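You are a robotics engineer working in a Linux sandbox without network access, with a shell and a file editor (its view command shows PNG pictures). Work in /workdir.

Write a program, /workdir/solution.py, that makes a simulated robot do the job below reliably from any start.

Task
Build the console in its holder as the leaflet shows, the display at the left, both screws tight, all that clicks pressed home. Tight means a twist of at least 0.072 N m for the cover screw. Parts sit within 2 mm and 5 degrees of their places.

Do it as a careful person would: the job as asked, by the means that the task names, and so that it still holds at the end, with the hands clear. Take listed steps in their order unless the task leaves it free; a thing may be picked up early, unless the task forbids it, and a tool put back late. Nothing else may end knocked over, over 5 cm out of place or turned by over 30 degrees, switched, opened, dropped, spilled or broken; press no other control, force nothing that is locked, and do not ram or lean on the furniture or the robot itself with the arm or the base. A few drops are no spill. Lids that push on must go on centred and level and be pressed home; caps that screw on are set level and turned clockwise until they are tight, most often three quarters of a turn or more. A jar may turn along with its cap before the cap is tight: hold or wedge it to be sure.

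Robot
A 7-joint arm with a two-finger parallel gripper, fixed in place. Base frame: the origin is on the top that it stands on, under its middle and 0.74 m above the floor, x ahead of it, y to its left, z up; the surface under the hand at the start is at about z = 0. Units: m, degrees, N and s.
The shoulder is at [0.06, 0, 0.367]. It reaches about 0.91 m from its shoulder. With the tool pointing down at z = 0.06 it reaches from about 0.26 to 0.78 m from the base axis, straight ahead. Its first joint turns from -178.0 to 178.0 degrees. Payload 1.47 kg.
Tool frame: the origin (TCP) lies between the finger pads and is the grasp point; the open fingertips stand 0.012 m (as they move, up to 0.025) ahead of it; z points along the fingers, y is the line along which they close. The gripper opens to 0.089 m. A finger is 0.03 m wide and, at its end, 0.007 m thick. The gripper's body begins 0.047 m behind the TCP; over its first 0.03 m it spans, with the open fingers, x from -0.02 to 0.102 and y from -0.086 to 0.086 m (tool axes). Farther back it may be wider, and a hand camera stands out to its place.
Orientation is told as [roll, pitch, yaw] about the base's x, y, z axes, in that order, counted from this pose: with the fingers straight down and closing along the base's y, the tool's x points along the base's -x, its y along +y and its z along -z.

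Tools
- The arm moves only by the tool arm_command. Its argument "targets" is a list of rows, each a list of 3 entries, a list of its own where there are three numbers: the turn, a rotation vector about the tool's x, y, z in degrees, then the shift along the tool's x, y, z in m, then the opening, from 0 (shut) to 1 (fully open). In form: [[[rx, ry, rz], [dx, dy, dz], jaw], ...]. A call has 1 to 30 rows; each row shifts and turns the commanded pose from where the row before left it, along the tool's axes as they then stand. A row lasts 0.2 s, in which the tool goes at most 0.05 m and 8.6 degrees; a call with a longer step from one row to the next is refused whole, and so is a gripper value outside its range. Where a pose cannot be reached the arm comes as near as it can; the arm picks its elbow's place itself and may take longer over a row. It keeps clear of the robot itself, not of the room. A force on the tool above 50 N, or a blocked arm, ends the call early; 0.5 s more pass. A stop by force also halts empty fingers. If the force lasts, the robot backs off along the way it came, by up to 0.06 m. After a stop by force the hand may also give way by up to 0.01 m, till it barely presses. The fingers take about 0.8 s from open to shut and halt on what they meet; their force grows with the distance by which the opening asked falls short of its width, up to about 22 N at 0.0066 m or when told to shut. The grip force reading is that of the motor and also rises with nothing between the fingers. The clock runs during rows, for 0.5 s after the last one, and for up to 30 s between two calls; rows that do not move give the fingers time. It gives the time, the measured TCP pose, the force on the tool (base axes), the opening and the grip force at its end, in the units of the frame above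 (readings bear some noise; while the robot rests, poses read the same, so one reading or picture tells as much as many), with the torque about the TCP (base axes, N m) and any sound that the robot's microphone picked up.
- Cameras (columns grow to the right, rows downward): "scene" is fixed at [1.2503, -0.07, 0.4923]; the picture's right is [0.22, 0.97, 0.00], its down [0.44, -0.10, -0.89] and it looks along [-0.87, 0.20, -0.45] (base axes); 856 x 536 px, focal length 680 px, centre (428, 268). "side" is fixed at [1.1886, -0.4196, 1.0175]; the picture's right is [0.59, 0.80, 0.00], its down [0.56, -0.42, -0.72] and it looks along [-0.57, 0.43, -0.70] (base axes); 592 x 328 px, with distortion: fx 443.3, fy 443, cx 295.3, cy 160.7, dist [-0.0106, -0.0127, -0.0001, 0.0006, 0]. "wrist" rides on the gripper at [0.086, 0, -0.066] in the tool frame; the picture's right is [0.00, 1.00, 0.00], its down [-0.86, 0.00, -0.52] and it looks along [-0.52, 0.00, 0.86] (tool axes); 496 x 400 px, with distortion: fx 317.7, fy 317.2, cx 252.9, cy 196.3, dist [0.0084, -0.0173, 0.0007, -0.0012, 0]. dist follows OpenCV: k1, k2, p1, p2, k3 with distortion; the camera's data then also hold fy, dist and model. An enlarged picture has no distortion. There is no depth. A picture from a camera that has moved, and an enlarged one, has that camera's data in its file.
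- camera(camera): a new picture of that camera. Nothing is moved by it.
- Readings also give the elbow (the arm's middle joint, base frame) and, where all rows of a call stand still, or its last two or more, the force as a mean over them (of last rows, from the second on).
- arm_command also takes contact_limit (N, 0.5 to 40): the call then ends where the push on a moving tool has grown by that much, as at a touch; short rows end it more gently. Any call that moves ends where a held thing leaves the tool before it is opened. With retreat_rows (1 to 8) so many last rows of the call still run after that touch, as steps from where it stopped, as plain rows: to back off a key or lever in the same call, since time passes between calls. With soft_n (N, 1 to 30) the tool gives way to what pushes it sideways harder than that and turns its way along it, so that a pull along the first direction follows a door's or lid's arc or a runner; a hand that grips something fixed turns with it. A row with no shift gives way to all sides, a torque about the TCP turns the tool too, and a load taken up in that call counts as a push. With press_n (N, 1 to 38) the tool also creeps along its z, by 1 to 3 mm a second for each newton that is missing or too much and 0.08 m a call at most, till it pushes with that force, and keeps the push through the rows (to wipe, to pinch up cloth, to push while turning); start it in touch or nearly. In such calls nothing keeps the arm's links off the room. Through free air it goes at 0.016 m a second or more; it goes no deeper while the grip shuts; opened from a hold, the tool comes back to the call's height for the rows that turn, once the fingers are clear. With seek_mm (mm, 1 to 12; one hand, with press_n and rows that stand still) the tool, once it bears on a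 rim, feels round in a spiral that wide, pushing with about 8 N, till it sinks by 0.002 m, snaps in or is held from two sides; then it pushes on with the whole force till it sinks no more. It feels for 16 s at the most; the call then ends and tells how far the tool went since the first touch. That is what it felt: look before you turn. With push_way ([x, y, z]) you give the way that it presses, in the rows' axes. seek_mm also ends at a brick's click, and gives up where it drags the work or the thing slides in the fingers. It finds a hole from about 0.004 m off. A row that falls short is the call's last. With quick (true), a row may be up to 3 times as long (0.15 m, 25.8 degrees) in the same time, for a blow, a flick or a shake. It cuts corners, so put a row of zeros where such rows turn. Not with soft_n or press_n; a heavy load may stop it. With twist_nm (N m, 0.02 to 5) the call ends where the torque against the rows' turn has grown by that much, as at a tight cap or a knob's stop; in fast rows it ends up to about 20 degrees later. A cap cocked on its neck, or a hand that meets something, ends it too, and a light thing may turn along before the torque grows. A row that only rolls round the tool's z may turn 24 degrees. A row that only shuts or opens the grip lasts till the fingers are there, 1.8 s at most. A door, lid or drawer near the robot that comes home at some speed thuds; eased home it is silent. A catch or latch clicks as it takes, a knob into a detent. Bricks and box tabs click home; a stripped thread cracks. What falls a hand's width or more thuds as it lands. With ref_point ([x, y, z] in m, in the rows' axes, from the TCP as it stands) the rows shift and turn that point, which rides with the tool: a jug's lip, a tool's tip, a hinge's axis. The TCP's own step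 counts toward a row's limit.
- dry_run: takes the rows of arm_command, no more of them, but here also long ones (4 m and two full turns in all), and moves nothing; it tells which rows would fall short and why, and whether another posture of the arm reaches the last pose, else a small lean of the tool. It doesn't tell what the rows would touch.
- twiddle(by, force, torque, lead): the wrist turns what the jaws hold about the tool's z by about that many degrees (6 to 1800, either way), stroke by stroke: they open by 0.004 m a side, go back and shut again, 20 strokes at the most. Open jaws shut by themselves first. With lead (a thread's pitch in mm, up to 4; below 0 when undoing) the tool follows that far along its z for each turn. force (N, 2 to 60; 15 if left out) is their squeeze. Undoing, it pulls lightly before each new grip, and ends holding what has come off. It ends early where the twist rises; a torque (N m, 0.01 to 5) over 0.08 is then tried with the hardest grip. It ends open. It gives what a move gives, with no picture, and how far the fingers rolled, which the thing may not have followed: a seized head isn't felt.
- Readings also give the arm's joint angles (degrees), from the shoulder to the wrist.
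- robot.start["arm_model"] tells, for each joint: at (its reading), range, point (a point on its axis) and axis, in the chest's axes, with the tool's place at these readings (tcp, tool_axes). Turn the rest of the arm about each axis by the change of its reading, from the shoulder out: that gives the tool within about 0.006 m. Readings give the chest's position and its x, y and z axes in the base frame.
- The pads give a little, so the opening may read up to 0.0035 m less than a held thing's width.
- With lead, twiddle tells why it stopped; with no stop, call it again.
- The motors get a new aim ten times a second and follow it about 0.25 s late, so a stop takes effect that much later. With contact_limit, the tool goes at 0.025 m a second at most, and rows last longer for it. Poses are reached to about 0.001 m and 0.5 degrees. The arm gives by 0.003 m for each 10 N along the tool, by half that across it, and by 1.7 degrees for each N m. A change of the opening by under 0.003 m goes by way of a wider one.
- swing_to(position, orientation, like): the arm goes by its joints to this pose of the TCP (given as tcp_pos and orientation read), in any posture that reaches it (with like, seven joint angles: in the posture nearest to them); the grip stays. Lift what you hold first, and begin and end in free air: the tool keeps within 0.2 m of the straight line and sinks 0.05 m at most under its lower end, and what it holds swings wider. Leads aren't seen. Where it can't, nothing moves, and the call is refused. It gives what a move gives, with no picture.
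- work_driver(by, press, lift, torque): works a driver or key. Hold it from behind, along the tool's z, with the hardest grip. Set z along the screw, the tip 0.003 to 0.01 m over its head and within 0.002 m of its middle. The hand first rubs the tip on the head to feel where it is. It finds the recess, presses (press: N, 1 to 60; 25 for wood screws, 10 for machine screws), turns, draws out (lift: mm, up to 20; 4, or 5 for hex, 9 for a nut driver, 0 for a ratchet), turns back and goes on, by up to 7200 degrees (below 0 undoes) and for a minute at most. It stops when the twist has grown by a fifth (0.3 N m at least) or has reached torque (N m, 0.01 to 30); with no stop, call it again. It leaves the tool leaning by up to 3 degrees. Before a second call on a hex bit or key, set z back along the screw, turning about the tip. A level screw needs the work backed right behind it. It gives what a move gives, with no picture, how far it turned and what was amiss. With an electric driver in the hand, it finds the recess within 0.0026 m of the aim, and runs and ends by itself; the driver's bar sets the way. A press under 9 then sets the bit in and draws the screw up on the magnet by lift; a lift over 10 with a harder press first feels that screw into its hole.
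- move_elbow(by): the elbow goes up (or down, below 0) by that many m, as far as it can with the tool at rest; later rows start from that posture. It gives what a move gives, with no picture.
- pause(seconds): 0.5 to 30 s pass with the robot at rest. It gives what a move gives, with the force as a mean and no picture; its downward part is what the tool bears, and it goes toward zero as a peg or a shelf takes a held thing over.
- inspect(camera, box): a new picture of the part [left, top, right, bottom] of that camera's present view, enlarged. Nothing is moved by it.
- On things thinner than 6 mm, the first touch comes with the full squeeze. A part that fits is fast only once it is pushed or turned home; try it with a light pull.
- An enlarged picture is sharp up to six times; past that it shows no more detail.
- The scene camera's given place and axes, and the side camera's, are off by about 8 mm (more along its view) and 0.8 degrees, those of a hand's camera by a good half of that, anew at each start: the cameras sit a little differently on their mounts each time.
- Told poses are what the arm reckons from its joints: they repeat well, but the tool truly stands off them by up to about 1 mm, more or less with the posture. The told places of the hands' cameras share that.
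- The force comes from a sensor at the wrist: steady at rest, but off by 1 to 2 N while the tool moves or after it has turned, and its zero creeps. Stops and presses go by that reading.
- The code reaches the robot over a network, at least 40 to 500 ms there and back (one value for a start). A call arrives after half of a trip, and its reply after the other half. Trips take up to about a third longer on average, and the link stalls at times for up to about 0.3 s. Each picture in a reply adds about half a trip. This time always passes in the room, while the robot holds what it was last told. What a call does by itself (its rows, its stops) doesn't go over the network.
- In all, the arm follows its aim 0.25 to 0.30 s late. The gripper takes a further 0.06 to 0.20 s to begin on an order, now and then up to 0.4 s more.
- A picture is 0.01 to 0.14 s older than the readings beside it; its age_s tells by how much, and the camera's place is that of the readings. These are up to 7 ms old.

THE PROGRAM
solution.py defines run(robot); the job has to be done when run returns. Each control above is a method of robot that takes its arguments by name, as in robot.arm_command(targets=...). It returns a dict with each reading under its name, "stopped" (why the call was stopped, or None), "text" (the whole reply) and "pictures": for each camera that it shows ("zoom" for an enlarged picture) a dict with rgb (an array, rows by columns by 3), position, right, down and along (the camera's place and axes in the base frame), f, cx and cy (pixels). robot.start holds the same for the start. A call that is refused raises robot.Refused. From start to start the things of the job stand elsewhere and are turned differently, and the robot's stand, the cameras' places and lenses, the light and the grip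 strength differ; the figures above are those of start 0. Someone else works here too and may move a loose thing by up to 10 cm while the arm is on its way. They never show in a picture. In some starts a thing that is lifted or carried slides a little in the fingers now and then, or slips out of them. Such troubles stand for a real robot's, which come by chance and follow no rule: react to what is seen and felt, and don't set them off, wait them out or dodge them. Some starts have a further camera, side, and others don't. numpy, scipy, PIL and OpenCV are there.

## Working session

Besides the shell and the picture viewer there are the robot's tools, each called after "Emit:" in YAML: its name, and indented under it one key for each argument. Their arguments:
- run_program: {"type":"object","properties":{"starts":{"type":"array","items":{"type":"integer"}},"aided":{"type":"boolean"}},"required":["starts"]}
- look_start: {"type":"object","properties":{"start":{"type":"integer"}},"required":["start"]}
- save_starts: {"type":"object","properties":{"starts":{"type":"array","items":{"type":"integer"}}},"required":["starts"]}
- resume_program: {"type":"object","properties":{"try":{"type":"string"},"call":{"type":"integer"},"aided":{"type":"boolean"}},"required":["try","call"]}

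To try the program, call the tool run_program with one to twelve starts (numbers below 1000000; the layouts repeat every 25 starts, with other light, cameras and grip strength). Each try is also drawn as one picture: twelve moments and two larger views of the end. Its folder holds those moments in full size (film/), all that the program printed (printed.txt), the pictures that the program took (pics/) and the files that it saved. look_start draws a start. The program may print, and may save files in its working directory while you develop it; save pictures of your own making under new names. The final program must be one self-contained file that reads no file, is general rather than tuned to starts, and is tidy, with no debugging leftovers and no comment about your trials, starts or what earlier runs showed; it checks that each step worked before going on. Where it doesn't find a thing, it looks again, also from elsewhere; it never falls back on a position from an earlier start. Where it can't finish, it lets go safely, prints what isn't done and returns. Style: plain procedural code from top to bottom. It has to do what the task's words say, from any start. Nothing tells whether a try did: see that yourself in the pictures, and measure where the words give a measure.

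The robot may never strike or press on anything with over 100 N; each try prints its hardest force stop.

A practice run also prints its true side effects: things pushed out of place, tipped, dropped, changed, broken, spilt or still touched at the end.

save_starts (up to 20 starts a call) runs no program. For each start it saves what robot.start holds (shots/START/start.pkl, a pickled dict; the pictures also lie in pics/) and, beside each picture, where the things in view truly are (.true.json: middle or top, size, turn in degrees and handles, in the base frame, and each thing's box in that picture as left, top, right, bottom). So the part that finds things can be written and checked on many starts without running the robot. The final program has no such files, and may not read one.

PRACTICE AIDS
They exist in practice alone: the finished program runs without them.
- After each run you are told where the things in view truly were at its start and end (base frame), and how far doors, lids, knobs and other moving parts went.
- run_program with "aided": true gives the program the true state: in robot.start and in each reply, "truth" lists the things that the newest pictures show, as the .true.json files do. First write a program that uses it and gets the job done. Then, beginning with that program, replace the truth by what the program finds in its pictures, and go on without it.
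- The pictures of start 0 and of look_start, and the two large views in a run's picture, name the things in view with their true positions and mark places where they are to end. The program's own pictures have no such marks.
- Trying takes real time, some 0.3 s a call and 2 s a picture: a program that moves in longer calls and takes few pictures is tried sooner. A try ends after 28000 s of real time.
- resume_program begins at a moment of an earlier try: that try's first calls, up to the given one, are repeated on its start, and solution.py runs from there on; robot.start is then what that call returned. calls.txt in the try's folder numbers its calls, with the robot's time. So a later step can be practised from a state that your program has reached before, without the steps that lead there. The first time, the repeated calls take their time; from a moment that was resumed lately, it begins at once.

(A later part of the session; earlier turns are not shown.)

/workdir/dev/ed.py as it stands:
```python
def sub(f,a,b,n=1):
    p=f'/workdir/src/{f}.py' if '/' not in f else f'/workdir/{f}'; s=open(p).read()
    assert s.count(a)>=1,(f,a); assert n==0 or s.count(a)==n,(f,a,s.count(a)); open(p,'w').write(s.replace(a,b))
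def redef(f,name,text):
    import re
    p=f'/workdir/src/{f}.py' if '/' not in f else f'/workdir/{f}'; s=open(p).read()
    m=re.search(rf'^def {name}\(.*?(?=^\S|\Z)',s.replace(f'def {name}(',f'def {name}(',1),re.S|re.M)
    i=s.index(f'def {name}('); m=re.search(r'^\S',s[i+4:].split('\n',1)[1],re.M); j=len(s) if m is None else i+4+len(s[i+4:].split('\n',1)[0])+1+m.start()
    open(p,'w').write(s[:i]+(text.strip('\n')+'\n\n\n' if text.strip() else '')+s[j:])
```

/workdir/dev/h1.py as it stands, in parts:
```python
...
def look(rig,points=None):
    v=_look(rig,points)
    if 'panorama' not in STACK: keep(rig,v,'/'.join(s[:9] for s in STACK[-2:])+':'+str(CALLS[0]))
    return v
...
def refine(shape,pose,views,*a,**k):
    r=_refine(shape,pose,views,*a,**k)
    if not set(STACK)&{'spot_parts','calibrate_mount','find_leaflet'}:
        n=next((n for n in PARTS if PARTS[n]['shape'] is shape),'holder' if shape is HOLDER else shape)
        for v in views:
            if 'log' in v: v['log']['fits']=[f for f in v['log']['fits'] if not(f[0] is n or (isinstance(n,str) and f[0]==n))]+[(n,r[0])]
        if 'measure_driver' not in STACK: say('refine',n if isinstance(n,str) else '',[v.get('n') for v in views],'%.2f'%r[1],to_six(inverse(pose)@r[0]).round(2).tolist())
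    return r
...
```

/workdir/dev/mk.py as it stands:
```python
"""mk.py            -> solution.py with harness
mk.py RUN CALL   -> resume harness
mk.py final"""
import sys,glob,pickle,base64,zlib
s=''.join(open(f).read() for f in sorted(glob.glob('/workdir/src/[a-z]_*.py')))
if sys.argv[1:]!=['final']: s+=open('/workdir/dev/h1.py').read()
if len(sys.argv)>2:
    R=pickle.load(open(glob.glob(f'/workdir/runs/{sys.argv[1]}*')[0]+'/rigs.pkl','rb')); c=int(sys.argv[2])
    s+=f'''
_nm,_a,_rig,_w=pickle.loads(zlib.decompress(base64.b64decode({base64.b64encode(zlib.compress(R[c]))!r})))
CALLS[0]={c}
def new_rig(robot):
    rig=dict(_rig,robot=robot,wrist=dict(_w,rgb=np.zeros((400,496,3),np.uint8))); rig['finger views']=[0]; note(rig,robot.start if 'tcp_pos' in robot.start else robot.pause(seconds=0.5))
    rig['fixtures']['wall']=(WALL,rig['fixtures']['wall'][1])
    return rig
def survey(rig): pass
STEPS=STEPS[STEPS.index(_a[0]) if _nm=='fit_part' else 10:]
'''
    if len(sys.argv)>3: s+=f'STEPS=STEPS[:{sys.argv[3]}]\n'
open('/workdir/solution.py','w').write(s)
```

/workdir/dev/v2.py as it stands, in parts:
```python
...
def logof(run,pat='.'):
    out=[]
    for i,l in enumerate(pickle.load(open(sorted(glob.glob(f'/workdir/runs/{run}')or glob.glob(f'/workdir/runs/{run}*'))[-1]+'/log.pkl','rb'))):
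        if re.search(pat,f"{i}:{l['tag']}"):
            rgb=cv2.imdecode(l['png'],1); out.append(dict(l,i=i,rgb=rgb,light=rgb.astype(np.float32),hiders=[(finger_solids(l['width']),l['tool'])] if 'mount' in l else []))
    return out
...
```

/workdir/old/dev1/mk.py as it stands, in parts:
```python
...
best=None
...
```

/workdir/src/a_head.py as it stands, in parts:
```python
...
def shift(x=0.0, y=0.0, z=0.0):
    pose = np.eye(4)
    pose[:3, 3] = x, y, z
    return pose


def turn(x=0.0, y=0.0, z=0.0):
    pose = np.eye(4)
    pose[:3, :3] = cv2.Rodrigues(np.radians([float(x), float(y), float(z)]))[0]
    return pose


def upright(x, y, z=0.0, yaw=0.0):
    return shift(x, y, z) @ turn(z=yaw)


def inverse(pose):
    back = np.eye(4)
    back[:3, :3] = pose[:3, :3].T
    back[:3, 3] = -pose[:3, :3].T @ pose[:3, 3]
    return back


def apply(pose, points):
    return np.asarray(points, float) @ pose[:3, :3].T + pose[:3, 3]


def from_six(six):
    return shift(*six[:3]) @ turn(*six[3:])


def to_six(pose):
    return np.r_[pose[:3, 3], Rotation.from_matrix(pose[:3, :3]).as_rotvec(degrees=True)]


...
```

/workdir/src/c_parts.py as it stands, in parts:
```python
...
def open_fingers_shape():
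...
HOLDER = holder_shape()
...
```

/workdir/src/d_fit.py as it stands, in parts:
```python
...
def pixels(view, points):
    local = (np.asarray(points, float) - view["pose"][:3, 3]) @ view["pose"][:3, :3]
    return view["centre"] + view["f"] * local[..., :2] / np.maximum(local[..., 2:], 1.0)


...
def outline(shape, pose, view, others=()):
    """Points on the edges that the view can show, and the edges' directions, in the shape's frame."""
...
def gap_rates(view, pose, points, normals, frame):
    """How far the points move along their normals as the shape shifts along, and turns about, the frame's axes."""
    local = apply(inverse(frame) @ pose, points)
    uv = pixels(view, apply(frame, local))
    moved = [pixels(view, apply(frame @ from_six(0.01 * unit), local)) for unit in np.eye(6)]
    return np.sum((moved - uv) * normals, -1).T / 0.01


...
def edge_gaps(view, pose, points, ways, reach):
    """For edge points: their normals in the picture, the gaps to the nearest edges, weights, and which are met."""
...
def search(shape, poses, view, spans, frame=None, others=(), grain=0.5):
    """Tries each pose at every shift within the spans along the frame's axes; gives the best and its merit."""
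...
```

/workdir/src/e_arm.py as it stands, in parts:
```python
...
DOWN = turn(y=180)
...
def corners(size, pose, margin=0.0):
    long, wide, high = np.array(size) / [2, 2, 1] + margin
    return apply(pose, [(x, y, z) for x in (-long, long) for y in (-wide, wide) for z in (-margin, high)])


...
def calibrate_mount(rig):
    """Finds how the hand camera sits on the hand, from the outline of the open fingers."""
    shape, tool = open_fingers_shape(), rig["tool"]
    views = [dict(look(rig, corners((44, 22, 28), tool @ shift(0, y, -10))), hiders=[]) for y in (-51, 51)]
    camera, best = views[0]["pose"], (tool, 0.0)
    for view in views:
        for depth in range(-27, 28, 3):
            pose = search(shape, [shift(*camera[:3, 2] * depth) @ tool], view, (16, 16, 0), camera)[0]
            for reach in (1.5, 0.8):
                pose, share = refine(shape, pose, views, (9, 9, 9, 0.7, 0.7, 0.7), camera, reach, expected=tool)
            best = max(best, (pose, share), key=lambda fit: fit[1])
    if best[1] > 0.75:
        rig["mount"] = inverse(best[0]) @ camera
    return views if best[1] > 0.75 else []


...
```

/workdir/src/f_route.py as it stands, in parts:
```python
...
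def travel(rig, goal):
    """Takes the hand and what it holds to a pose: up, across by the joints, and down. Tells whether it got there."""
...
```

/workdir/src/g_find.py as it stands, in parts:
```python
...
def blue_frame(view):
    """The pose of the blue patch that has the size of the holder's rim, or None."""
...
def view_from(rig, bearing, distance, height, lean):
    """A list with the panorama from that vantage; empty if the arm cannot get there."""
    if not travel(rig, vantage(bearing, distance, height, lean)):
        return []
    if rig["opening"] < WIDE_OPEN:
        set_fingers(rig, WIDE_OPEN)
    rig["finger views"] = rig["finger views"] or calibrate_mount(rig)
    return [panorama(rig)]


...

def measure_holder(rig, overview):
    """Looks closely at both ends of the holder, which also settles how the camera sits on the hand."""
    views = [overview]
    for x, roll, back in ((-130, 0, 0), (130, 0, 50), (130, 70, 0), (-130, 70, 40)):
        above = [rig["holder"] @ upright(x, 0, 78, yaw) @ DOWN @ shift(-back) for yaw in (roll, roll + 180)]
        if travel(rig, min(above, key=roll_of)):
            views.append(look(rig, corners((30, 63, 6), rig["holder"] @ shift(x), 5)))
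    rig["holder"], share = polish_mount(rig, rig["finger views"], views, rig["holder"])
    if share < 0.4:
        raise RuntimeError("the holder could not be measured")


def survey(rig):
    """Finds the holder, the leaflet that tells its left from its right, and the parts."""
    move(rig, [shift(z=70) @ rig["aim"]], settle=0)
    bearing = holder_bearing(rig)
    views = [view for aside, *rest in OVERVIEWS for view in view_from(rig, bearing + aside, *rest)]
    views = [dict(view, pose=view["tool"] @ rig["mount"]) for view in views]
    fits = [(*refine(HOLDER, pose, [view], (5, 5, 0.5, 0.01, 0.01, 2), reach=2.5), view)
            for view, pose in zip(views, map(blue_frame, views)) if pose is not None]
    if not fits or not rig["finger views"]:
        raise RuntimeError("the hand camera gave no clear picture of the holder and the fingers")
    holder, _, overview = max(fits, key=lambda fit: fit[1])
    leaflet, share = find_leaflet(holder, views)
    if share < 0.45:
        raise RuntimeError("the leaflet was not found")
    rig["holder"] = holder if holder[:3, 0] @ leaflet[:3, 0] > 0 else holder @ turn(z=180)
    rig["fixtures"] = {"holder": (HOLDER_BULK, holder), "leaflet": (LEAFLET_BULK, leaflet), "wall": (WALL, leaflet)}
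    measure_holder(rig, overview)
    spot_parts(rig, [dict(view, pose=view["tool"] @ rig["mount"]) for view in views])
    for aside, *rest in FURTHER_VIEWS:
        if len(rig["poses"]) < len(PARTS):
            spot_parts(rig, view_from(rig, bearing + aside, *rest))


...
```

```bash
cd /workdir; cat runs/027_start3/trace.txt; cat runs/027_start6/trace.txt | tail -8; cut -c1-150 runs/027_start12/trace.txt | head -120; tail -22 runs/027_start12/trace.txt
```

```text
   0    0.0 survey 
   1    1.1   holder_bearing 
   1    1.1     travel  <536.3 -130.4 477.8 y-15.3 t33.0> -> True
   4    6.5   holder_bearing -> -16.4
   4    6.5   travel  <533.7 -139.4 477.8 y-16.4 t33.0> -> True
   6    9.4   calibrate_mount  -> ( )
  18    9.4   panorama 3
  18    9.4   travel  <518.3 136.7 484.7 y16.6 t24.0> -> True
  30   21.9   panorama 4
  30   21.9   travel  <371.3 -363.1 484.7 y-49.4 t24.0> -> True
  42   32.4   panorama 5
  42   32.4   refine holder [3] 0.98 [-0.34, -0.15, 0.14, 0.0, 0.0, -0.02]
  42   32.4   refine holder [4] 0.90 [0.42, 0.48, -1.61, 0.01, -0.01, -0.01]
  42   32.4   refine holder [5] 0.99 [-0.78, 0.88, 1.24, -0.01, 0.01, 0.02]
  42   32.4   find_leaflet <476.3 -119.8 9.2 y135.0 t0.0> (  ) -> (<688.5 34.2 3.5 y-42.0 t0.3> 0.712)
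  42   32.4   travel  <384.3 -27.9 87.2 y-45.0 t0.0> -> True
  45   42.8   travel  <532.9 -176.3 87.3 y-45.0 t0.0> -> True
  48   47.9   travel  <568.2 -211.7 87.3 y25.0 t0.0> -> True
  51   52.1   travel  <348.1 -44.8 87.2 y25.0 t0.0> -> True
  54   56.1   polish_mount  ( ) (    ) <476.3 -119.8 9.2 y-45.0 t0.0> -> (<475.1 -120.2 8.4 y-45.3 t0.0> 0.187)
  42   20.4   refine holder [4] 0.89 [0.54, 0.05, -1.32, 0.01, -0.0, -0.01]
  42   20.4   refine holder [5] 0.98 [-0.36, 0.31, -0.84, -0.01, 0.01, 0.07]
  42   20.4   find_leaflet <475.2 -119.5 7.8 y135.0 t0.0> (  ) -> (<741.5 -15.5 2.6 y-48.9 t0.3> 0.825)
  42   20.4   travel  <383.2 -27.6 85.8 y-45.0 t0.0> -> True
  45   26.8   travel  <531.7 -176.1 85.8 y-45.0 t0.0> -> True
  48   29.8   travel  <567.1 -211.4 85.8 y25.0 t0.0> -> True
  51   33.4   travel  <346.9 -44.6 85.8 y25.0 t0.0> -> True
  54   36.7   polish_mount  ( ) (    ) <475.2 -119.5 7.8 y-45.0 t0.0> -> (<474.1 -120.2 7.9 y-45.0 t0.0> 0.392)
   0    0.0 survey 
   1    1.1   holder_bearing 
   1    1.1     travel  <491.4 240.3 477.8 y29.1 t33.0> -> True
   4    5.1   holder_bearing -> 35.4
   4    5.1   travel  <462.5 286.1 477.8 y35.4 t33.0> -> True
   6    7.4   calibrate_mount  -> ( )
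  18    7.4   panorama 3
  18    7.4   travel  <236.0 444.7 484.7 y68.4 t24.0> -> True
  30   14.3   panorama 4
  30   14.3   travel  <537.9 20.1 484.7 y2.4 t24.0> -> True
  42   21.7   panorama 5
  42   21.7   refine holder [3] 0.98 [-0.25, -0.21, -0.13, 0.0, 0.0, -0.02]
  42   21.7   refine holder [4] 0.98 [0.57, 0.08, -1.06, 0.01, -0.01, 0.02]
  42   21.7   refine holder [5] 0.98 [-0.83, 0.8, 1.29, -0.01, 0.0, 0.03]
  42   21.7   find_leaflet <421.8 251.1 9.3 y-180.0 t0.0> (  ) -> (<351.1 515.4 4.5 y0.9 t0.2> 0.773)
  42   21.7   travel  <291.8 251.1 87.3 y0.0 t0.0> -> True
  45   27.8   travel  <501.8 251.1 87.3 y0.0 t0.0> -> True
  48   32.2   travel  <551.8 251.1 87.3 y70.0 t0.0> -> True
  51   35.9   travel  <278.1 213.5 87.3 y70.0 t0.0> -> True
  54   39.0   polish_mount  ( ) (    ) <421.8 251.1 9.3 y0.0 t0.0> -> (<420.3 250.1 8.0 y0.0 t0.0> 0.674)
  54   39.0   spotted cover <586.1 377.0 -0.0 y3.1 t0.0>
  54   39.0   spotted shell <265.9 412.3 -0.0 y0.5 t0.0>
  54   39.0   spotted driver <701.2 472.3 -0.0 y-173.5 t0.0>
  54   39.0   spotted screw block <764.8 285.6 -0.0 y-0.2 t0.0>
  54   39.0   spotted display board <313.5 76.4 -0.0 y-65.1 t0.0>
  54   39.0   spotted key board <-29.5 257.1 -0.0 y-104.4 t0.0>
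  54   39.0   spotted safety tag <610.4 215.2 -0.0 y33.8 t0.0>
  54   39.0   spotted red button <494.2 174.1 -0.0 y0.0 t0.0>
  54   39.0   spotted yellow button <477.0 86.0 -0.0 y0.0 t0.0>
  54   39.0   spotted green button <668.4 206.4 -0.0 y0.0 t0.0>
  54   39.0   spotted knob <441.9 127.8 -0.0 y0.0 t0.0>
  54   39.0   spotted beeper <120.2 350.9 -0.0 y0.0 t0.0>
  54   39.0   spotted left screw <525.2 137.8 -0.0 y0.0 t0.0>
  54   39.0   spotted right screw <616.1 147.9 -0.0 y0.0 t0.0>
  54   39.0   spotted window <200.3 278.0 0.0 y77.6 t0.0>
  54   39.0   unknown: []
  54   39.0 survey -> None
  54   39.0 fit_part  shell
  54   39.0   fetch  shell 
  54   39.0     take  shell <265.9 412.3 -0.0 y0.5 t0.0> <0.0 -0.0 30.1 y-0.0 t0.0> 52
  55   53.9       approach  shell <265.9 412.3 -0.0 y0.5 t0.0> <0.0 -0.0 30.1 y-0.0 t0.0>
  55   53.9         travel  <205.9 411.7 100.1 y0.5 t0.0> -> True
  58   57.7         refine shell [10] 0.90 [-0.37, -0.43, -0.01, -0.0, -0.02, -0.03]
  58   57.7         refine shell [10] 0.66 [0.72, 0.42, -0.0, -0.0, 0.0, -0.03]
  60   59.5         refine shell [10, 11] 0.93 [-0.32, 0.25, -0.36, -0.0, -0.01, 0.11]
  60   59.5       approach -> <265.2 412.1 -0.4 y0.6 t0.0>
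  63   64.1       refine shell [12] 0.97 [0.48, -0.21, 0.01, -0.06, -0.0, -0.12]
  63   64.1     take -> True F[ 0.1 -0.1  0.5] w52.1
  63   64.1   fetch -> None
  63   64.1   put_in  shell
  63   64.1     travel  <420.5 250.2 60.4 y0.0 t0.2> -> True
  66   69.1     offer  shell (0 0)
  67   69.1       check_grip  
  67   69.1         refine shell [13] 0.98 [0.02, -0.02, 0.16, -0.15, 0.03, 0.01]
  67   69.1       check_grip -> None [ -0.2   0.   30.2 180.   -0.    0.2]
  67   69.1       refine holder [13] 0.00 [0.0, 0.0, 0.0, 0.0, 0.0, 0.0]
  68   70.4       push  <420.5 250.1 33.2 y0.0 t0.1> 12 -> (37.6 False) F[ 0.1 -0.3  0.8] w52.1
  76   80.4     offer -> (-0.645 False)
  76   80.4     release  <420.3 250.1 7.4 y0.0 t0.0> 5 -> None F[ 0.  -0.1  0. ] w57.1
  78   83.7     looks_seated  shell
  81   85.3       refine shell [14, 15] 0.97 [-0.84, -0.45, 0.07, 0.0, -0.01, -0.01]
  81   85.3     looks_seated -> True
  81   85.3   put_in -> True
  81   85.3 fit_part -> None
  81   85.3 fit_part  display board
  81   85.3   fetch  display board 
  81   85.3     take  display board <313.5 76.4 -0.0 y-65.1 t0.0> <0.0 -0.0 33.7 y-0.0 t0.0> 24
  82   87.1       approach  display board <313.5 76.4 -0.0 y-65.1 t0.0> <0.0 -0.0 33.7 y-0.0 t0.0>
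  82   87.1         travel  <288.3 130.8 103.7 y-65.1 t0.0> -> True
  85   90.1         refine display board [16] 0.78 [-0.11, 0.18, -0.0, 0.0, 0.0, -0.06]
  85   90.1         refine display board [16] 0.74 [0.11, -0.18, -0.0, -0.0, -0.0, -0.1]
  87   91.8         refine display board [16, 17] 0.96 [-0.74, -0.24, -1.9, 0.0, 0.0, -0.05]
  87   91.8       approach -> <312.8 76.5 -1.9 y-65.2 t0.0>
  90   96.4       refine display board [18] 0.94 [-0.03, 0.32, 0.0, 0.03, 0.1, -0.31]
  90   96.4     take -> True F[ 0.1 -0.1  0.4] w23.9
  90   96.4   fetch -> None
  90   96.4   put_in  display board
  90   96.4     travel  <350.2 249.7 72.1 y0.2 t0.1> -> True
  93  101.8     offer  display board (0 0)
  94  101.8       check_grip  
  94  101.8         refine display board [19] 0.98 [0.06, -0.08, 0.13, -0.14, 0.07, 0.04]
  94  101.8       check_grip -> None [  1.2   0.1  34.6 179.9   0.2   0.3]
  94  101.8       refine shell [19] 0.91 [-0.26, -0.21, 0.0, -0.0, -0.0, -0.04]
  95  103.1       push  <349.9 249.5 43.0 y0.1 t0.2> 12 -> (47.8 False) F[-0.2 -0.2  0.1] w23.9
 100  110.0     offer -> (-0.204 False)
 100  110.0     release  <351.2 249.5 13.2 y-0.0 t0.0> 5 -> None F[ 0.   0.  -0.1] w28.8
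 102  112.9     looks_seated  display board
 105  114.6       refine display board [20, 21] 0.94 [-0.36, 0.24, -0.02, 0.0, 0.0, -0.0]
 105  114.6     looks_seated -> True
 105  114.6   put_in -> True
 105  114.6 fit_part -> None
 105  114.6 fit_part  key board
 105  114.6   fetch  key board 
 105  114.6     relocate  key board 
 105  114.6       plan_move  key board  -> ((<-29.5 257.1 -0.0 y-104.4 t0.0> <-7.0 0.0 31.0 y180.0 t15.0> 12) <-85.2 447.0 0.0 y-75.6 t0.0>)
 105  114.6       take  key board <-29.5 257.1 -0.0 y-104.4 t0.0> <-7.0 0.0 31.0 y180.0 t15.0> 12
 106  116.5         approach  key board <-29.5 257.1 -0.0 y-104.4 t0.0> <-7.0 0.0 31.0 y180.0 t15.0>
 106  116.5           travel  <-11.2 328.2 85.7 y75.6 t15.0> -> True
 109  119.7           refine key board [22] 0.09 [0.2, -0.06, 0.0, 0.0, -0.0, 0.34]
 109  119.7           refine key board [22] 0.07 [-0.15, 0.12, 0.0, 0.0, 0.0, -0.18]
 109  119.7         approach -> None
 109  119.7       take -> False F[-0.2  0.   0.1] w20.8
 109  119.7     relocate -> False
 109  119.7     travel  <-61.4 348.7 317.9 y109.2 t11.7> -> False
 109  119.7     unknown: ['key board']
 109  119.7     travel  <465.7 281.6 477.8 y34.8 t33.0> -> True
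 123  127.8     panorama 23
 123  127.8     unknown: ['key board']
 123  127.8     travel  <241.0 442.7 484.7 y67.8 t24.0> -> True
 135  134.9     panorama 24
 135  134.9     spotted key board <33.2 213.2 -0.0 y-101.2 t0.0>
 135  134.9     unknown: []
 135  134.9     relocate  key board 
 135  134.9       plan_move  key board  -> ((<33.2 213.2 -0.0 y-101.2 t0.0> <-18.1 0.0 28.7 y-0.0 t56.0> 12) <10.9 467.4 0.0 y167.6 t0.0>)
 135  134.9       take  key board <33.2 213.2 -0.0 y-101.2 t0.0> <-18.1 0.0 28.7 y-0.0 t56.0> 12
 136  140.7         approach  key board <33.2 213.2 -0.0 y-101.2 t0.0> <-18.1 0.0 28.7 y-0.0 t56.0>
 136  140.7           travel  <42.6 260.5 109.2 y-101.2 t56.0> -> True
 139  146.1           refine key board [25] 0.97 [-0.0, 0.06, -0.0, 0.0, 0.0, 0.07]
 139  146.1           refine key board [25] 0.61 [0.11, 0.32, -0.0, 0.0, -0.0, 0.54]
 141  148.0           refine key board [25, 26] 0.96 [0.12, 0.08, -0.76, 0.0, 0.0, 0.02]
 367  432.2         travel  <240.2 416.9 105.8 y-20.9 t58.0> -> True
 374  441.8         refine driver [73] 0.91 [0.36, 0.57, 0.0, 0.0, -0.0, 0.26]
 374  441.8         refine driver [73] 0.38 [-0.08, 0.6, 0.0, -0.0, 0.0, -0.29]
 376  443.5         refine driver [73, 74] 0.91 [-0.3, 0.22, 0.61, -0.0, -0.0, -0.0]
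 376  443.5       approach -> <337.8 380.5 0.6 y-21.4 t0.0>
 379  448.0       refine driver [75] 0.89 [0.42, -0.05, 0.0, 0.0, -0.01, 0.24]
 379  448.0     take -> True F[ 0.1 -0.1  0.3] w33.6
 379  448.0   fetch -> None
 379  448.0   line_up_driver 
 379  448.0     tip_driver  -42 4 <271.5 405.7 26.9 y-21.6 t58.0>
 379  448.0       tipping_site  -42 (24.4 4) <271.5 405.7 26.9 y-21.6 t58.0> -> <295.0 407.0 0.0 y-0.0 t42.0>
 379  448.0       travel  <347.4 407.0 190.7 y-0.0 t42.0> -> False
 380  449.8       travel  <347.4 407.0 190.7 y-0.0 t42.0> -> False
 380  449.8       travel  <347.4 407.0 190.7 y-0.0 t42.0> -> False
 380  449.8 lay_driver_down  <271.7 405.6 96.3 y-21.6 t57.9>
 380  449.8   tip_driver  58.0 23.0 <271.7 405.6 96.3 y-21.6 t57.9>
 380  449.8     tipping_site  58.0 (24.4 23.0) <271.7 405.6 96.3 y-21.6 t57.9> -> <295.0 407.0 0.0 y-0.0 t58.0>
 380  449.8     travel  <122.7 407.0 47.9 y-0.0 t58.0> -> True
 382  453.1     measure_driver  3 -> True [ 72.2  -0.8 158.1]
 387  459.6   tip_driver -> True
 387  459.6   release  <197.5 407.4 0.0 y0.0 t0.0> 14 -> None F[0.1 0.3 0. ] w47.7
 389  462.9 lay_driver_down -> None
```

```bash
cd /workdir; cut -c1-170 runs/027_start12/trace.txt | sed -n '121,400p' | grep -v -E "approach|fetch ->|fit_part ->|put_in  |check_grip  |travel.*True|looks_seated  |offer  " ; python dev/v2.py 027_start3 '^(6|7|8|9):' 4 1
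```

```text
 144  152.6         refine key board [27] 0.85 [-0.36, -0.19, -0.0, 0.01, -0.01, -0.04]
 144  152.6       take -> True F[-0.1  0.1  0.2] w12.0
 144  152.6       set_down  <10.9 467.4 0.0 y167.6 t0.0>
 149  159.4           refine key board [28] 0.92 [-0.01, -0.07, -0.33, 0.06, 0.37, -0.04]
 149  159.4         check_grip -> None [ -14.5    0.    30.9 -158.5   -0.1  -85.1]
 149  159.4         lower  <28.1 463.6 29.2 y167.7 t56.5> -> None F[-0.4 -0.3  1.9] w12.0
 156  167.6         release  <10.9 467.4 0.0 y167.6 t0.0> -> None F[ 0.   0.2 -0.4] w20.4
 158  170.7       set_down -> True
 158  170.7     relocate -> True
 158  170.7     take  key board <10.9 467.4 0.0 y167.6 t0.0> <-4.5 -0.0 28.7 y-0.0 t0.0> 12
 165  178.3         refine key board [29] 0.91 [0.16, -0.07, -0.0, -0.0, -0.0, -0.47]
 165  178.3         refine key board [29] 0.60 [-0.11, 0.13, -0.0, -0.0, 0.0, -0.47]
 167  180.1         refine key board [29, 30] 0.94 [-0.58, -0.23, -1.95, 0.0, 0.0, -0.27]
 170  184.7       refine key board [31] 0.92 [-0.06, -0.12, 0.0, 0.02, 0.07, 0.16]
 170  184.7     take -> True F[0.  0.1 1.7] w12.0
 174  190.5         refine key board [32] 0.91 [0.05, 0.0, 0.11, -0.07, 0.03, -0.01]
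 174  190.5       check_grip -> None [   4.7   -0.    30.4 -179.9    0.1   -0.3]
 174  190.5       refine shell [32] 0.92 [0.5, -0.31, 0.0, -0.0, -0.0, -0.06]
 175  191.8       push  <450.9 249.1 38.8 y-0.2 t0.2> 12 -> (43.5 False) F[-0.2  0.4  0.4] w12.0
 180  198.8     offer -> (-0.317 False)
 180  198.8     release  <455.7 249.1 13.2 y-0.1 t0.0> 5 -> None F[-0.1  0.   0. ] w17.2
 185  203.6       refine key board [33, 34] 0.94 [-0.29, -0.31, 0.12, 0.0, -0.0, 0.04]
 185  203.6     looks_seated -> True
 185  203.6   put_in -> True
 185  203.6 fit_part  beeper
 185  203.6   fetch  beeper 
 185  203.6     take  beeper <120.2 350.9 -0.0 y75.0 t0.0> <-4.0 -0.0 34.7 y-0.0 t0.0> 13
 189  208.2         refine beeper [35] 0.92 [-0.12, -0.17, -0.0, -0.0, 0.0, 0.0]
 191  209.8         refine beeper [35, 36] 0.97 [-0.14, 0.05, -1.05, 0.0, 0.0, -0.0]
 194  214.3       refine beeper [37] 0.89 [-0.13, 0.35, 0.0, -0.01, 0.02, -0.0]
 194  214.3     take -> True F[-0.1 -0.   0.1] w12.8
 198  218.9         refine beeper [38] 0.86 [-0.01, -0.0, -0.04, 0.0, 0.09, 0.0]
 198  218.9       check_grip -> None [   3.7   -0.1   35.  -179.7    0.    -0.2]
 198  218.9       refine shell [38] 0.73 [-0.0, 0.14, -0.0, -0.0, 0.0, 0.03]
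 199  220.2       push  <517.9 249.3 40.5 y-0.1 t0.3> 10
 200  222.9         heard: snap
 204  227.4       push -> (45.1 True) F[ 2.1  1.9 -0.6] w12.8
 204  227.4     offer -> (-0.379 True)
 204  227.4     release  <521.7 249.2 10.5 y-0.1 t0.0> 5 -> None F[0.1 0.2 0. ] w17.6
 206  230.1   put_in -> True
 206  230.1 fit_part  green button
 206  230.1   fetch  green button 
 206  230.1     take  green button <668.4 206.4 -0.0 y15.0 t0.0> <0.0 -0.0 33.8 y-0.0 t0.0> 14
 210  234.0         refine green button [39] 0.97 [0.2, 0.2, -0.0, -0.0, 0.0, 0.0]
 212  235.7         refine green button [39, 40] 0.73 [-0.16, 0.24, -1.11, 0.0, -0.0, -0.0]
 215  240.2       refine green button [41] 0.93 [-0.34, -0.08, 0.0, 0.02, -0.02, -0.0]
 215  240.2     take -> True F[-0. -0.  0.] w13.7
 219  244.9         refine green button [42] 0.91 [0.13, 0.01, 0.09, 0.0, -0.08, -0.0]
 219  244.9       check_grip -> None [  -0.4   -0.    33.9 -180.    -0.     0.2]
 219  244.9       refine key board [42] 0.91 [-0.52, 0.75, 0.0, 0.0, 0.0, -0.23]
 220  246.2       push  <419.4 249.7 51.2 y-0.3 t0.1> 13
 224  252.0         heard: snap
 226  254.5       push -> (55.1 True) F[0.  0.  0.4] w13.7
 226  254.5     offer -> (-1.09 True)
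 226  254.5     release  <418.9 249.7 22.3 y-0.3 t0.0> 5 -> None F[-0.1 -0.2  0. ] w18.9
 228  257.7   put_in -> True
 228  257.7 fit_part  yellow button
 228  257.7   fetch  yellow button 
 228  257.7     take  yellow button <477.0 86.0 -0.0 y15.0 t0.0> <0.0 -0.0 33.8 y-0.0 t0.0> 14
 232  261.7         refine yellow button [43] 0.94 [-0.03, -0.13, -0.0, -0.0, 0.0, 0.0]
 234  263.3         refine yellow button [43, 44] 0.87 [-0.17, 0.13, -1.17, 0.0, 0.0, -0.0]
 237  267.9       refine yellow button [45] 0.95 [-0.16, -0.38, 0.0, 0.01, -0.04, 0.0]
 237  267.9     take -> True F[ 0.  -0.1  0.1] w14.1
 241  272.0         refine yellow button [46] 0.89 [0.12, -0.01, 0.12, -0.04, -0.08, -0.0]
 241  272.0       check_grip -> None [ -0.3   0.   34.3 180.   -0.2  -0.2]
 241  272.0       refine key board [46] 0.89 [0.17, -0.42, 0.0, -0.0, -0.0, 0.14]
 242  273.3       push  <440.5 249.1 51.5 y-0.3 t0.1> 13
 246  279.1         heard: snap
 248  281.7       push -> (55.5 True) F[0.6 0.7 2.4] w14.1
 248  281.7     offer -> (-1.03 True)
 248  281.7     release  <440.1 249.2 22.3 y-0.2 t0.0> 5 -> None F[ 0.1 -0.2 -0.1] w18.9
 250  284.4   put_in -> True
 250  284.4 fit_part  red button
 250  284.4   fetch  red button 
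 250  284.4     take  red button <494.2 174.1 -0.0 y30.0 t0.0> <0.0 -0.0 33.8 y-0.0 t0.0> 14
 254  288.5         refine red button [47] 0.98 [0.21, 0.19, -0.0, -0.0, 0.0, 0.0]
 256  290.2         refine red button [47, 48] 0.88 [-0.21, 0.15, -1.31, 0.0, 0.0, -0.0]
 259  295.2       refine red button [49] 0.98 [-0.21, 0.1, 0.0, 0.03, -0.0, -0.0]
 259  295.2     take -> True F[ 0.1 -0.1  0. ] w14.1
 263  299.4         refine red button [50] 0.89 [0.12, 0.04, 0.08, 0.05, -0.07, -0.0]
 263  299.4       check_grip -> None [ -0.2   0.   34.2 179.9   0.    0.1]
 263  299.4       refine key board [50] 0.89 [0.3, -0.21, 0.0, -0.0, -0.0, 0.07]
 264  300.7       push  <461.6 248.8 51.5 y-0.1 t0.1> 13
 268  306.5         heard: snap
 270  309.0       push -> (55.8 True) F[0.  0.5 0.4] w14.1
 270  309.0     offer -> (-0.716 True)
 270  309.0     release  <461.4 248.9 22.3 y-0.1 t0.0> 5 -> None F[0.1 0.  0. ] w18.9
 272  312.0   put_in -> True
 272  312.0 fit_part  cover
 272  312.0   fetch  cover 
 272  312.0     take  cover <586.1 377.0 -0.0 y3.1 t0.0> <0.0 -0.0 27.9 y-0.0 t0.0> 58.6
 276  316.2         refine cover [51] 0.92 [0.53, 0.13, -0.01, 0.0, -0.01, -0.06]
 276  316.2         refine cover [51] 0.66 [-0.8, -0.16, -0.0, 0.0, 0.01, -0.07]
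 278  318.0         refine cover [51, 52] 0.93 [-0.66, 0.21, -0.78, 0.0, -0.01, 0.07]
 281  322.5       refine cover [53] 0.90 [0.13, -0.23, -0.01, 0.05, -0.07, 0.06]
 281  322.5     take -> True F[-0.   0.   0.2] w58.8
 285  327.1         refine cover [54] 0.97 [-0.01, 0.06, -0.16, 0.09, -0.06, -0.04]
 285  327.1       check_grip -> None [   0.5    0.    27.8 -179.9    0.2    0.2]
 285  327.1       refine shell [54] 0.00 [0.0, 0.0, 0.0, 0.0, 0.0, 0.0]
 286  328.4       push  <419.3 249.4 39.2 y-0.2 t0.2> 12 -> (43.4 False) F[0.1 0.2 0.3] w58.8
 292  337.4     offer -> (-0.819 False)
 292  337.4     release  <419.7 249.3 15.6 y-0.1 t0.0> 5 -> None F[ 0.  -0.1 -0.2] w63.6
 297  342.0       refine cover [55, 56] 0.98 [0.63, -0.09, 0.07, 0.0, -0.01, -0.02]
 297  342.0     looks_seated -> True
 297  342.0   put_in -> True
 297  342.0 fit_part  left screw
 297  342.0   fetch  left screw 
 297  342.0     take  left screw <525.2 137.8 -0.0 y15.0 t0.0> <0.0 -0.0 38.6 y-0.0 t0.0> 9
 301  346.6         refine left screw [57] 0.89 [0.38, -0.17, -0.0, 0.0, -0.0, 0.0]
 303  348.3         refine left screw [57, 58] 0.91 [-0.14, -0.01, -0.82, 0.0, 0.0, 0.0]
 306  352.9       refine left screw [59] 0.98 [-0.22, -0.14, -0.0, 0.13, 0.01, -0.0]
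 306  352.9     take -> True F[0.  0.  0.1] w8.8
 310  357.4         refine left screw [60] 0.98 [-0.01, 0.11, -0.02, 0.39, 0.04, 0.0]
 310  357.4       check_grip -> None [  -0.2   -0.2   38.4 -179.4    0.2    0.2]
 310  357.4       refine cover [60] 0.98 [-0.05, 0.19, 0.0, 0.0, 0.0, 0.01]
 311  358.7       push  <296.6 249.8 59.9 y-0.2 t0.6> 4 -> (64.9 False) F[-1.1  2.3  0.8] w8.8
 315  364.2     offer -> (0.00384 False)
 315  364.2     release  <296.3 249.6 26.5 y-0.1 t0.0> 5 -> None F[ 0.   0.  -0.1] w14.1
 320  369.4       refine left screw [61, 62] 0.97 [0.1, 0.06, 0.62, -0.0, -0.0, 0.0]
 320  369.4     looks_seated -> True
 320  369.4   put_in -> True
 320  369.4 fit_part  right screw
 320  369.4   fetch  right screw 
 320  369.4     take  right screw <616.1 147.9 -0.0 y15.0 t0.0> <9.0 -0.0 38.6 y-0.0 t0.0> 9
 324  375.6         refine right screw [63] 0.91 [0.26, -0.24, -0.0, -0.0, 0.0, 0.0]
 326  377.2         refine right screw [63, 64] 0.85 [-0.21, 0.17, -0.96, 0.0, 0.0, 0.0]
 329  381.8       refine right screw [65] 0.79 [-0.2, -0.27, -0.0, -0.03, 0.02, -0.0]
 329  381.8     take -> True F[-0.  -0.1  0. ] w8.8
 333  385.7         refine right screw [66] 0.93 [-0.15, -0.13, 0.12, 0.86, 0.11, 0.06]
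 333  385.7       check_grip -> None [  -9.5   -0.2   38.5 -179.3   -0.2   -0.3]
 333  385.7       refine cover [66] 0.78 [0.88, 0.24, 0.0, -0.0, 0.0, 0.02]
 334  387.0       push  <554.5 249.8 60.1 y0.1 t0.8> 4 -> (65.3 False) F[-1.8  1.6  0.8] w8.8
 337  391.4     offer -> (0.153 False)
 337  391.4     release  <545.2 249.5 26.7 y-0.1 t0.0> 5 -> None F[-0.1  0.   0.2] w14.1
 342  396.1       refine right screw [67, 68] 0.80 [-0.8, -0.15, -1.04, 0.0, -0.0, -0.0]
 342  396.1     looks_seated -> True
 342  396.1   put_in -> True
 342  396.1 tighten_screws 
 342  396.1   fetch  driver 
 342  396.1     relocate  driver 
 342  396.1       plan_move  driver  -> ((<701.2 472.3 -0.0 y-173.5 t0.0> <26.5 0.0 30.4 y180.0 t32.0> 6) <336.3 380.2 0.0 y-20.9 t0.0>)
 342  396.1       take  driver <701.2 472.3 -0.0 y-173.5 t0.0> <26.5 0.0 30.4 y180.0 t32.0> 6
 346  401.5           refine driver [69] 0.93 [-0.2, 0.3, -0.0, -0.0, -0.0, 0.06]
 346  401.5           refine driver [69] 0.53 [0.06, -1.13, -0.0, 0.0, 0.0, 0.22]
 348  403.2           refine driver [69, 70] 0.93 [-0.12, -0.05, -0.39, 0.0, -0.0, 0.02]
 351  408.8         refine driver [71] 0.92 [0.51, 0.23, 0.0, -0.0, 0.02, -0.04]
 351  408.8       take -> True F[0.1 0.1 2.4] w6.1
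 351  408.8       set_down  <336.3 380.2 0.0 y-20.9 t0.0>
 357  419.3           refine driver [72] 0.85 [0.27, 0.07, -0.6, 0.0, -1.31, 0.01]
 357  419.3         check_grip -> None [  5.3   0.2  39.8   0.  146.7   0. ]
 357  419.3         lower  <360.7 370.7 30.4 y159.1 t33.3> -> None F[ 0.4 -0.3  0.2] w6.1
 363  426.6         release  <336.3 380.2 0.0 y-20.9 t0.0> -> None F[0.3 0.1 0.1] w14.7
 365  429.5       set_down -> True
 365  429.5     relocate -> True
 365  429.5     take  driver <336.3 380.2 0.0 y-20.9 t0.0> <-70.0 0.0 26.3 y-0.0 t58.0> 33
 374  441.8         refine driver [73] 0.91 [0.36, 0.57, 0.0, 0.0, -0.0, 0.26]
 374  441.8         refine driver [73] 0.38 [-0.08, 0.6, 0.0, -0.0, 0.0, -0.29]
 376  443.5         refine driver [73, 74] 0.91 [-0.3, 0.22, 0.61, -0.0, -0.0, -0.0]
 379  448.0       refine driver [75] 0.89 [0.42, -0.05, 0.0, 0.0, -0.01, 0.24]
 379  448.0     take -> True F[ 0.1 -0.1  0.3] w33.6
 379  448.0   line_up_driver 
 379  448.0     tip_driver  -42 4 <271.5 405.7 26.9 y-21.6 t58.0>
 379  448.0       tipping_site  -42 (24.4 4) <271.5 405.7 26.9 y-21.6 t58.0> -> <295.0 407.0 0.0 y-0.0 t42.0>
 379  448.0       travel  <347.4 407.0 190.7 y-0.0 t42.0> -> False
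 380  449.8       travel  <347.4 407.0 190.7 y-0.0 t42.0> -> False
 380  449.8       travel  <347.4 407.0 190.7 y-0.0 t42.0> -> False
 380  449.8 lay_driver_down  <271.7 405.6 96.3 y-21.6 t57.9>
 380  449.8   tip_driver  58.0 23.0 <271.7 405.6 96.3 y-21.6 t57.9>
 380  449.8     tipping_site  58.0 (24.4 23.0) <271.7 405.6 96.3 y-21.6 t57.9> -> <295.0 407.0 0.0 y-0.0 t58.0>
 382  453.1     measure_driver  3 -> True [ 72.2  -0.8 158.1]
 387  459.6   tip_driver -> True
 387  459.6   release  <197.5 407.4 0.0 y0.0 t0.0> 14 -> None F[0.1 0.3 0. ] w47.7
 389  462.9 lay_driver_down -> None
4
```

View /workdir/view/m1.jpg

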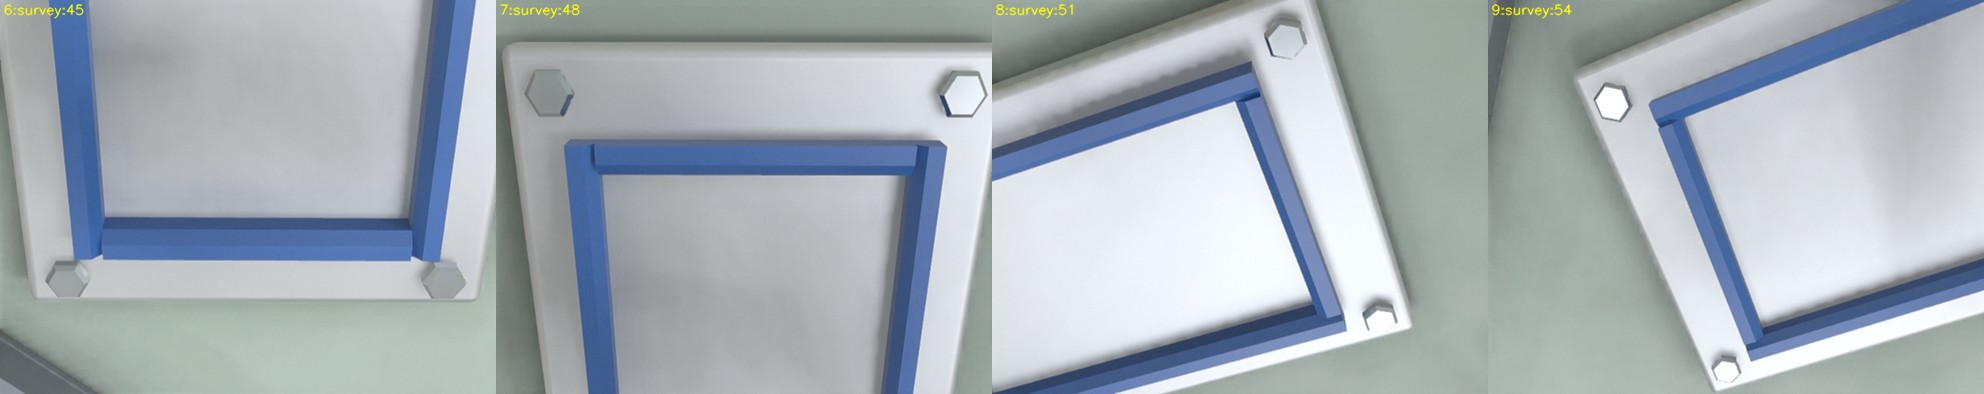

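```bash
cd /workdir; python - <<'E'
exec(open('/workdir/dev/ed.py').read())
redef('e_arm','polish_mount','''
def polish_mount(rig, sights, holder):
    """Fits the camera's mount and the holder's pose together, to sights of the holder and of the fingers.

    A sight is a view, a shape, and the pose at which that view alone shows the shape. Gives the holder's pose.
    """
    marks = []
    for view, shape, pose in sights:
        points, ways = outline(shape, pose, view)
        normals, gaps, weights, _ = edge_gaps(view, pose, points, ways, 0.2)
        marks.append((view, shape is HOLDER, points, pixels(view, apply(pose, points)) + gaps[:, None] * normals, normals, weights))
    for _ in range(4):
        matrix, pull = np.diag([1.0] * 9 + [1e8, 1e8, 1.0]), np.zeros(12)
        for view, of_holder, points, uv, normals, weights in marks:
            view, pose = dict(view, pose=view["tool"] @ rig["mount"]), holder if of_holder else view["tool"]
            rates = np.c_[-gap_rates(view, pose, points, normals, view["pose"]),
                          gap_rates(view, pose, points, normals, holder) * of_holder]
            matrix += rates.T @ (rates * weights[:, None])
            pull += rates.T @ (np.sum((uv - pixels(view, apply(pose, points))) * normals, 1) * weights)
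        change = np.linalg.solve(matrix, pull)
        rig["mount"], holder = rig["mount"] @ from_six(change[:6]), holder @ from_six(change[6:])
    return holder
''')
sub('e_arm','''    if best[1] > 0.75:
        rig["mount"] = inverse(best[0]) @ camera
    return views if best[1] > 0.75 else []
''','''    if best[1] > 0.75:
        rig["mount"] = inverse(best[0]) @ camera
        rig["finger sights"] = [(view, shape, best[0]) for view in views]
''')
sub('g_find','''    rig["finger views"] = rig["finger views"] or calibrate_mount(rig)
''','''    if not rig["finger sights"]:
        calibrate_mount(rig)
''')
sub('g_find','not rig["finger views"]','not rig["finger sights"]')
sub('k_run','finger views','finger sights'); sub('dev/h1.py','finger views','finger sights'); sub('dev/mk.py','finger views','finger sights')
redef('g_find','measure_holder','''
def measure_holder(rig, sights):
    """Looks closely at both ends of the holder, which also settles how the camera sits on the hand."""
    ends = set()
    for x, roll, back in ((-130, 0, 0), (130, 0, 50), (130, 70, 0), (-130, 70, 40)):
        end = rig["holder"] @ shift(x)
        if travel(rig, min((end @ upright(0, 0, 78, yaw) @ DOWN @ shift(-back) for yaw in (roll, roll + 180)), key=roll_of)):
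            view = look(rig, corners((30, 63, 6), end, 5))
            pose = search(HOLDER, [rig["holder"]], view, (5, 5, 4), end, grain=0.4)[0]
            pose, share = refine(HOLDER, pose, [view], (2, 2, 2, 0.5, 0.5, 0.5), end)
            if share > 0.6:
                sights.append((view, HOLDER, pose))
                ends.add(x)
    if len(ends) < 2:
        raise RuntimeError("the holder could not be measured")
    rig["holder"] = polish_mount(rig, sights + 3 * rig["finger sights"], rig["holder"])
''')
sub('g_find','''    holder, _, overview = max(fits, key=lambda fit: fit[1])
''','''    holder, _, overview = max(fits, key=lambda fit: fit[1])
''')
sub('g_find','measure_holder(rig, overview)','measure_holder(rig, [(overview, HOLDER, rig["holder"])])')
E
cat > dev/t1.py <<'E'
import sys; AA=sys.argv[1:]; sys.argv=['x']
exec(open('/workdir/dev/v2.py').read())
np.set_printoptions(precision=2,suppress=True,linewidth=170)
for run in AA:
    V=logof(run); rig={'mount':V[3]['mount']}; M0=rig['mount']
    fs=[(dict(v,hiders=[],pose=v['tool']@M0),open_fingers_shape(),v['tool']) for v in V[1:3]]
    ov=dict(V[3],pose=V[3]['tool']@M0); H=refine(HOLDER,blue_frame(ov),[ov],(5,5,.5,.01,.01,2),reach=2.5)[0]
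    if (inverse(H)@V[6]['tool'])[0,3]>0: H=H@turn(z=180)
    S=[(ov,HOLDER,H)]
    for v,x in zip(V[6:10],(-130,130,130,-130)):
        end=H@shift(x); t=time.time(); p=search(HOLDER,[H],v,(5,5,4),end,grain=.4)[0]; p,sh=refine(HOLDER,p,[v],(2,2,2,.5,.5,.5),end); S.append((v,HOLDER,p)); print('%.2f'%sh,to_six(inverse(end)@p@shift(x)),time.time()-t)
    H2=polish_mount(rig,S+3*fs,H); print('mount',to_six(inverse(M0)@rig['mount']),'holder',to_six(H2))
    for (v,_,p),x in zip(S,(0,-130,130,130,-130)):
        q=v['tool']@rig['mount']@inverse(v['pose'])@p; print('  resid',to_six(inverse(H2@shift(x))@q@shift(x)))
    print('  fingers',to_six(rig['mount']@inverse(M0)))
E
python dev/t1.py 027_start3 027_start6 027_start12
```

```text
0.97 [ 0.63 -2.71 -0.62  0.28 -0.17 -0.21] 0.14297819137573242
0.98 [ 0.4  -2.46 -0.17  0.12 -0.13 -0.15] 0.053032636642456055
0.99 [ 0.76 -2.3   0.3   0.36  0.18 -0.15] 0.04669952392578125
0.91 [ 0.38 -3.09 -0.35  0.19  0.15 -0.25] 0.04420137405395508
mount [-0.77 -0.24 -0.13 -0.09  0.34 -0.08] holder [ 474.26 -120.48    7.96   -0.     -0.    -44.98]
  resid [ 0.14  0.04  0.45 -0.34 -0.09 -0.02]
  resid [ 0.02  0.04 -0.31  0.03 -0.08 -0.06]
  resid [-0.21  0.08  0.06 -0.14 -0.04  0.  ]
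  resid [ 0.31  0.25  0.6   0.2  -0.03  0.  ]
  resid [-0.22 -0.06 -0.11  0.03 -0.06 -0.09]
  fingers [ 0.19 -0.12 -0.12 -0.25 -0.08 -0.25]
0.96 [-0.41 -1.34 -0.5   0.14 -0.23 -0.08] 0.055818796157836914
0.99 [-0.26 -1.71 -0.53  0.04 -0.15 -0.14] 0.05101585388183594
0.99 [-0.45 -1.43 -0.36  0.3   0.06 -0.1 ] 0.04506993293762207
0.94 [-0.73 -1.47 -0.46  0.19  0.04 -0.1 ] 0.03752636909484863
mount [-0.3  -0.23  0.08 -0.13  0.16  0.02] holder [ 473.65 -120.38    7.35   -0.     -0.    -45.01]
  resid [ 0.13  0.04  0.58 -0.2   0.04  0.02]
  resid [-0.13  0.06 -0.06 -0.01 -0.1   0.03]
  resid [ 0.02 -0.06 -0.2  -0.1  -0.02 -0.04]
  resid [ 0.11  0.1   0.08  0.13 -0.04  0.01]
  resid [-0.21 -0.11 -0.12  0.01 -0.05  0.01]
  fingers [ 0.   -0.03 -0.01 -0.15 -0.13 -0.07]
0.98 [-0.33 -2.59 -0.11  0.14 -0.22 -0.08] 0.11223697662353516
0.98 [ 0.07 -2.29  0.29  0.02 -0.27 -0.11] 0.04854893684387207
0.99 [ 0.24 -1.98  0.48  0.55 -0.01 -0.12] 0.04092860221862793
0.99 [-0.29 -2.65 -0.13  0.41  0.05 -0.11] 0.03907203674316406
mount [-0.61 -0.37  0.03 -0.19  0.24 -0.09] holder [420.4  250.17   8.2   -0.    -0.     0.02]
  resid [ 0.02  0.   -0.04 -0.31  0.01 -0.01]
  resid [-0.42 -0.02 -0.36 -0.02 -0.04  0.03]
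  resid [-0.02  0.03 -0.12 -0.14 -0.09  0.  ]
  resid [ 0.35  0.07  0.21  0.32 -0.09 -0.  ]
  resid [-0.31 -0.13 -0.52  0.18 -0.03  0.  ]
  fingers [ 0.08 -0.12 -0.07 -0.16 -0.18 -0.2 ]
```

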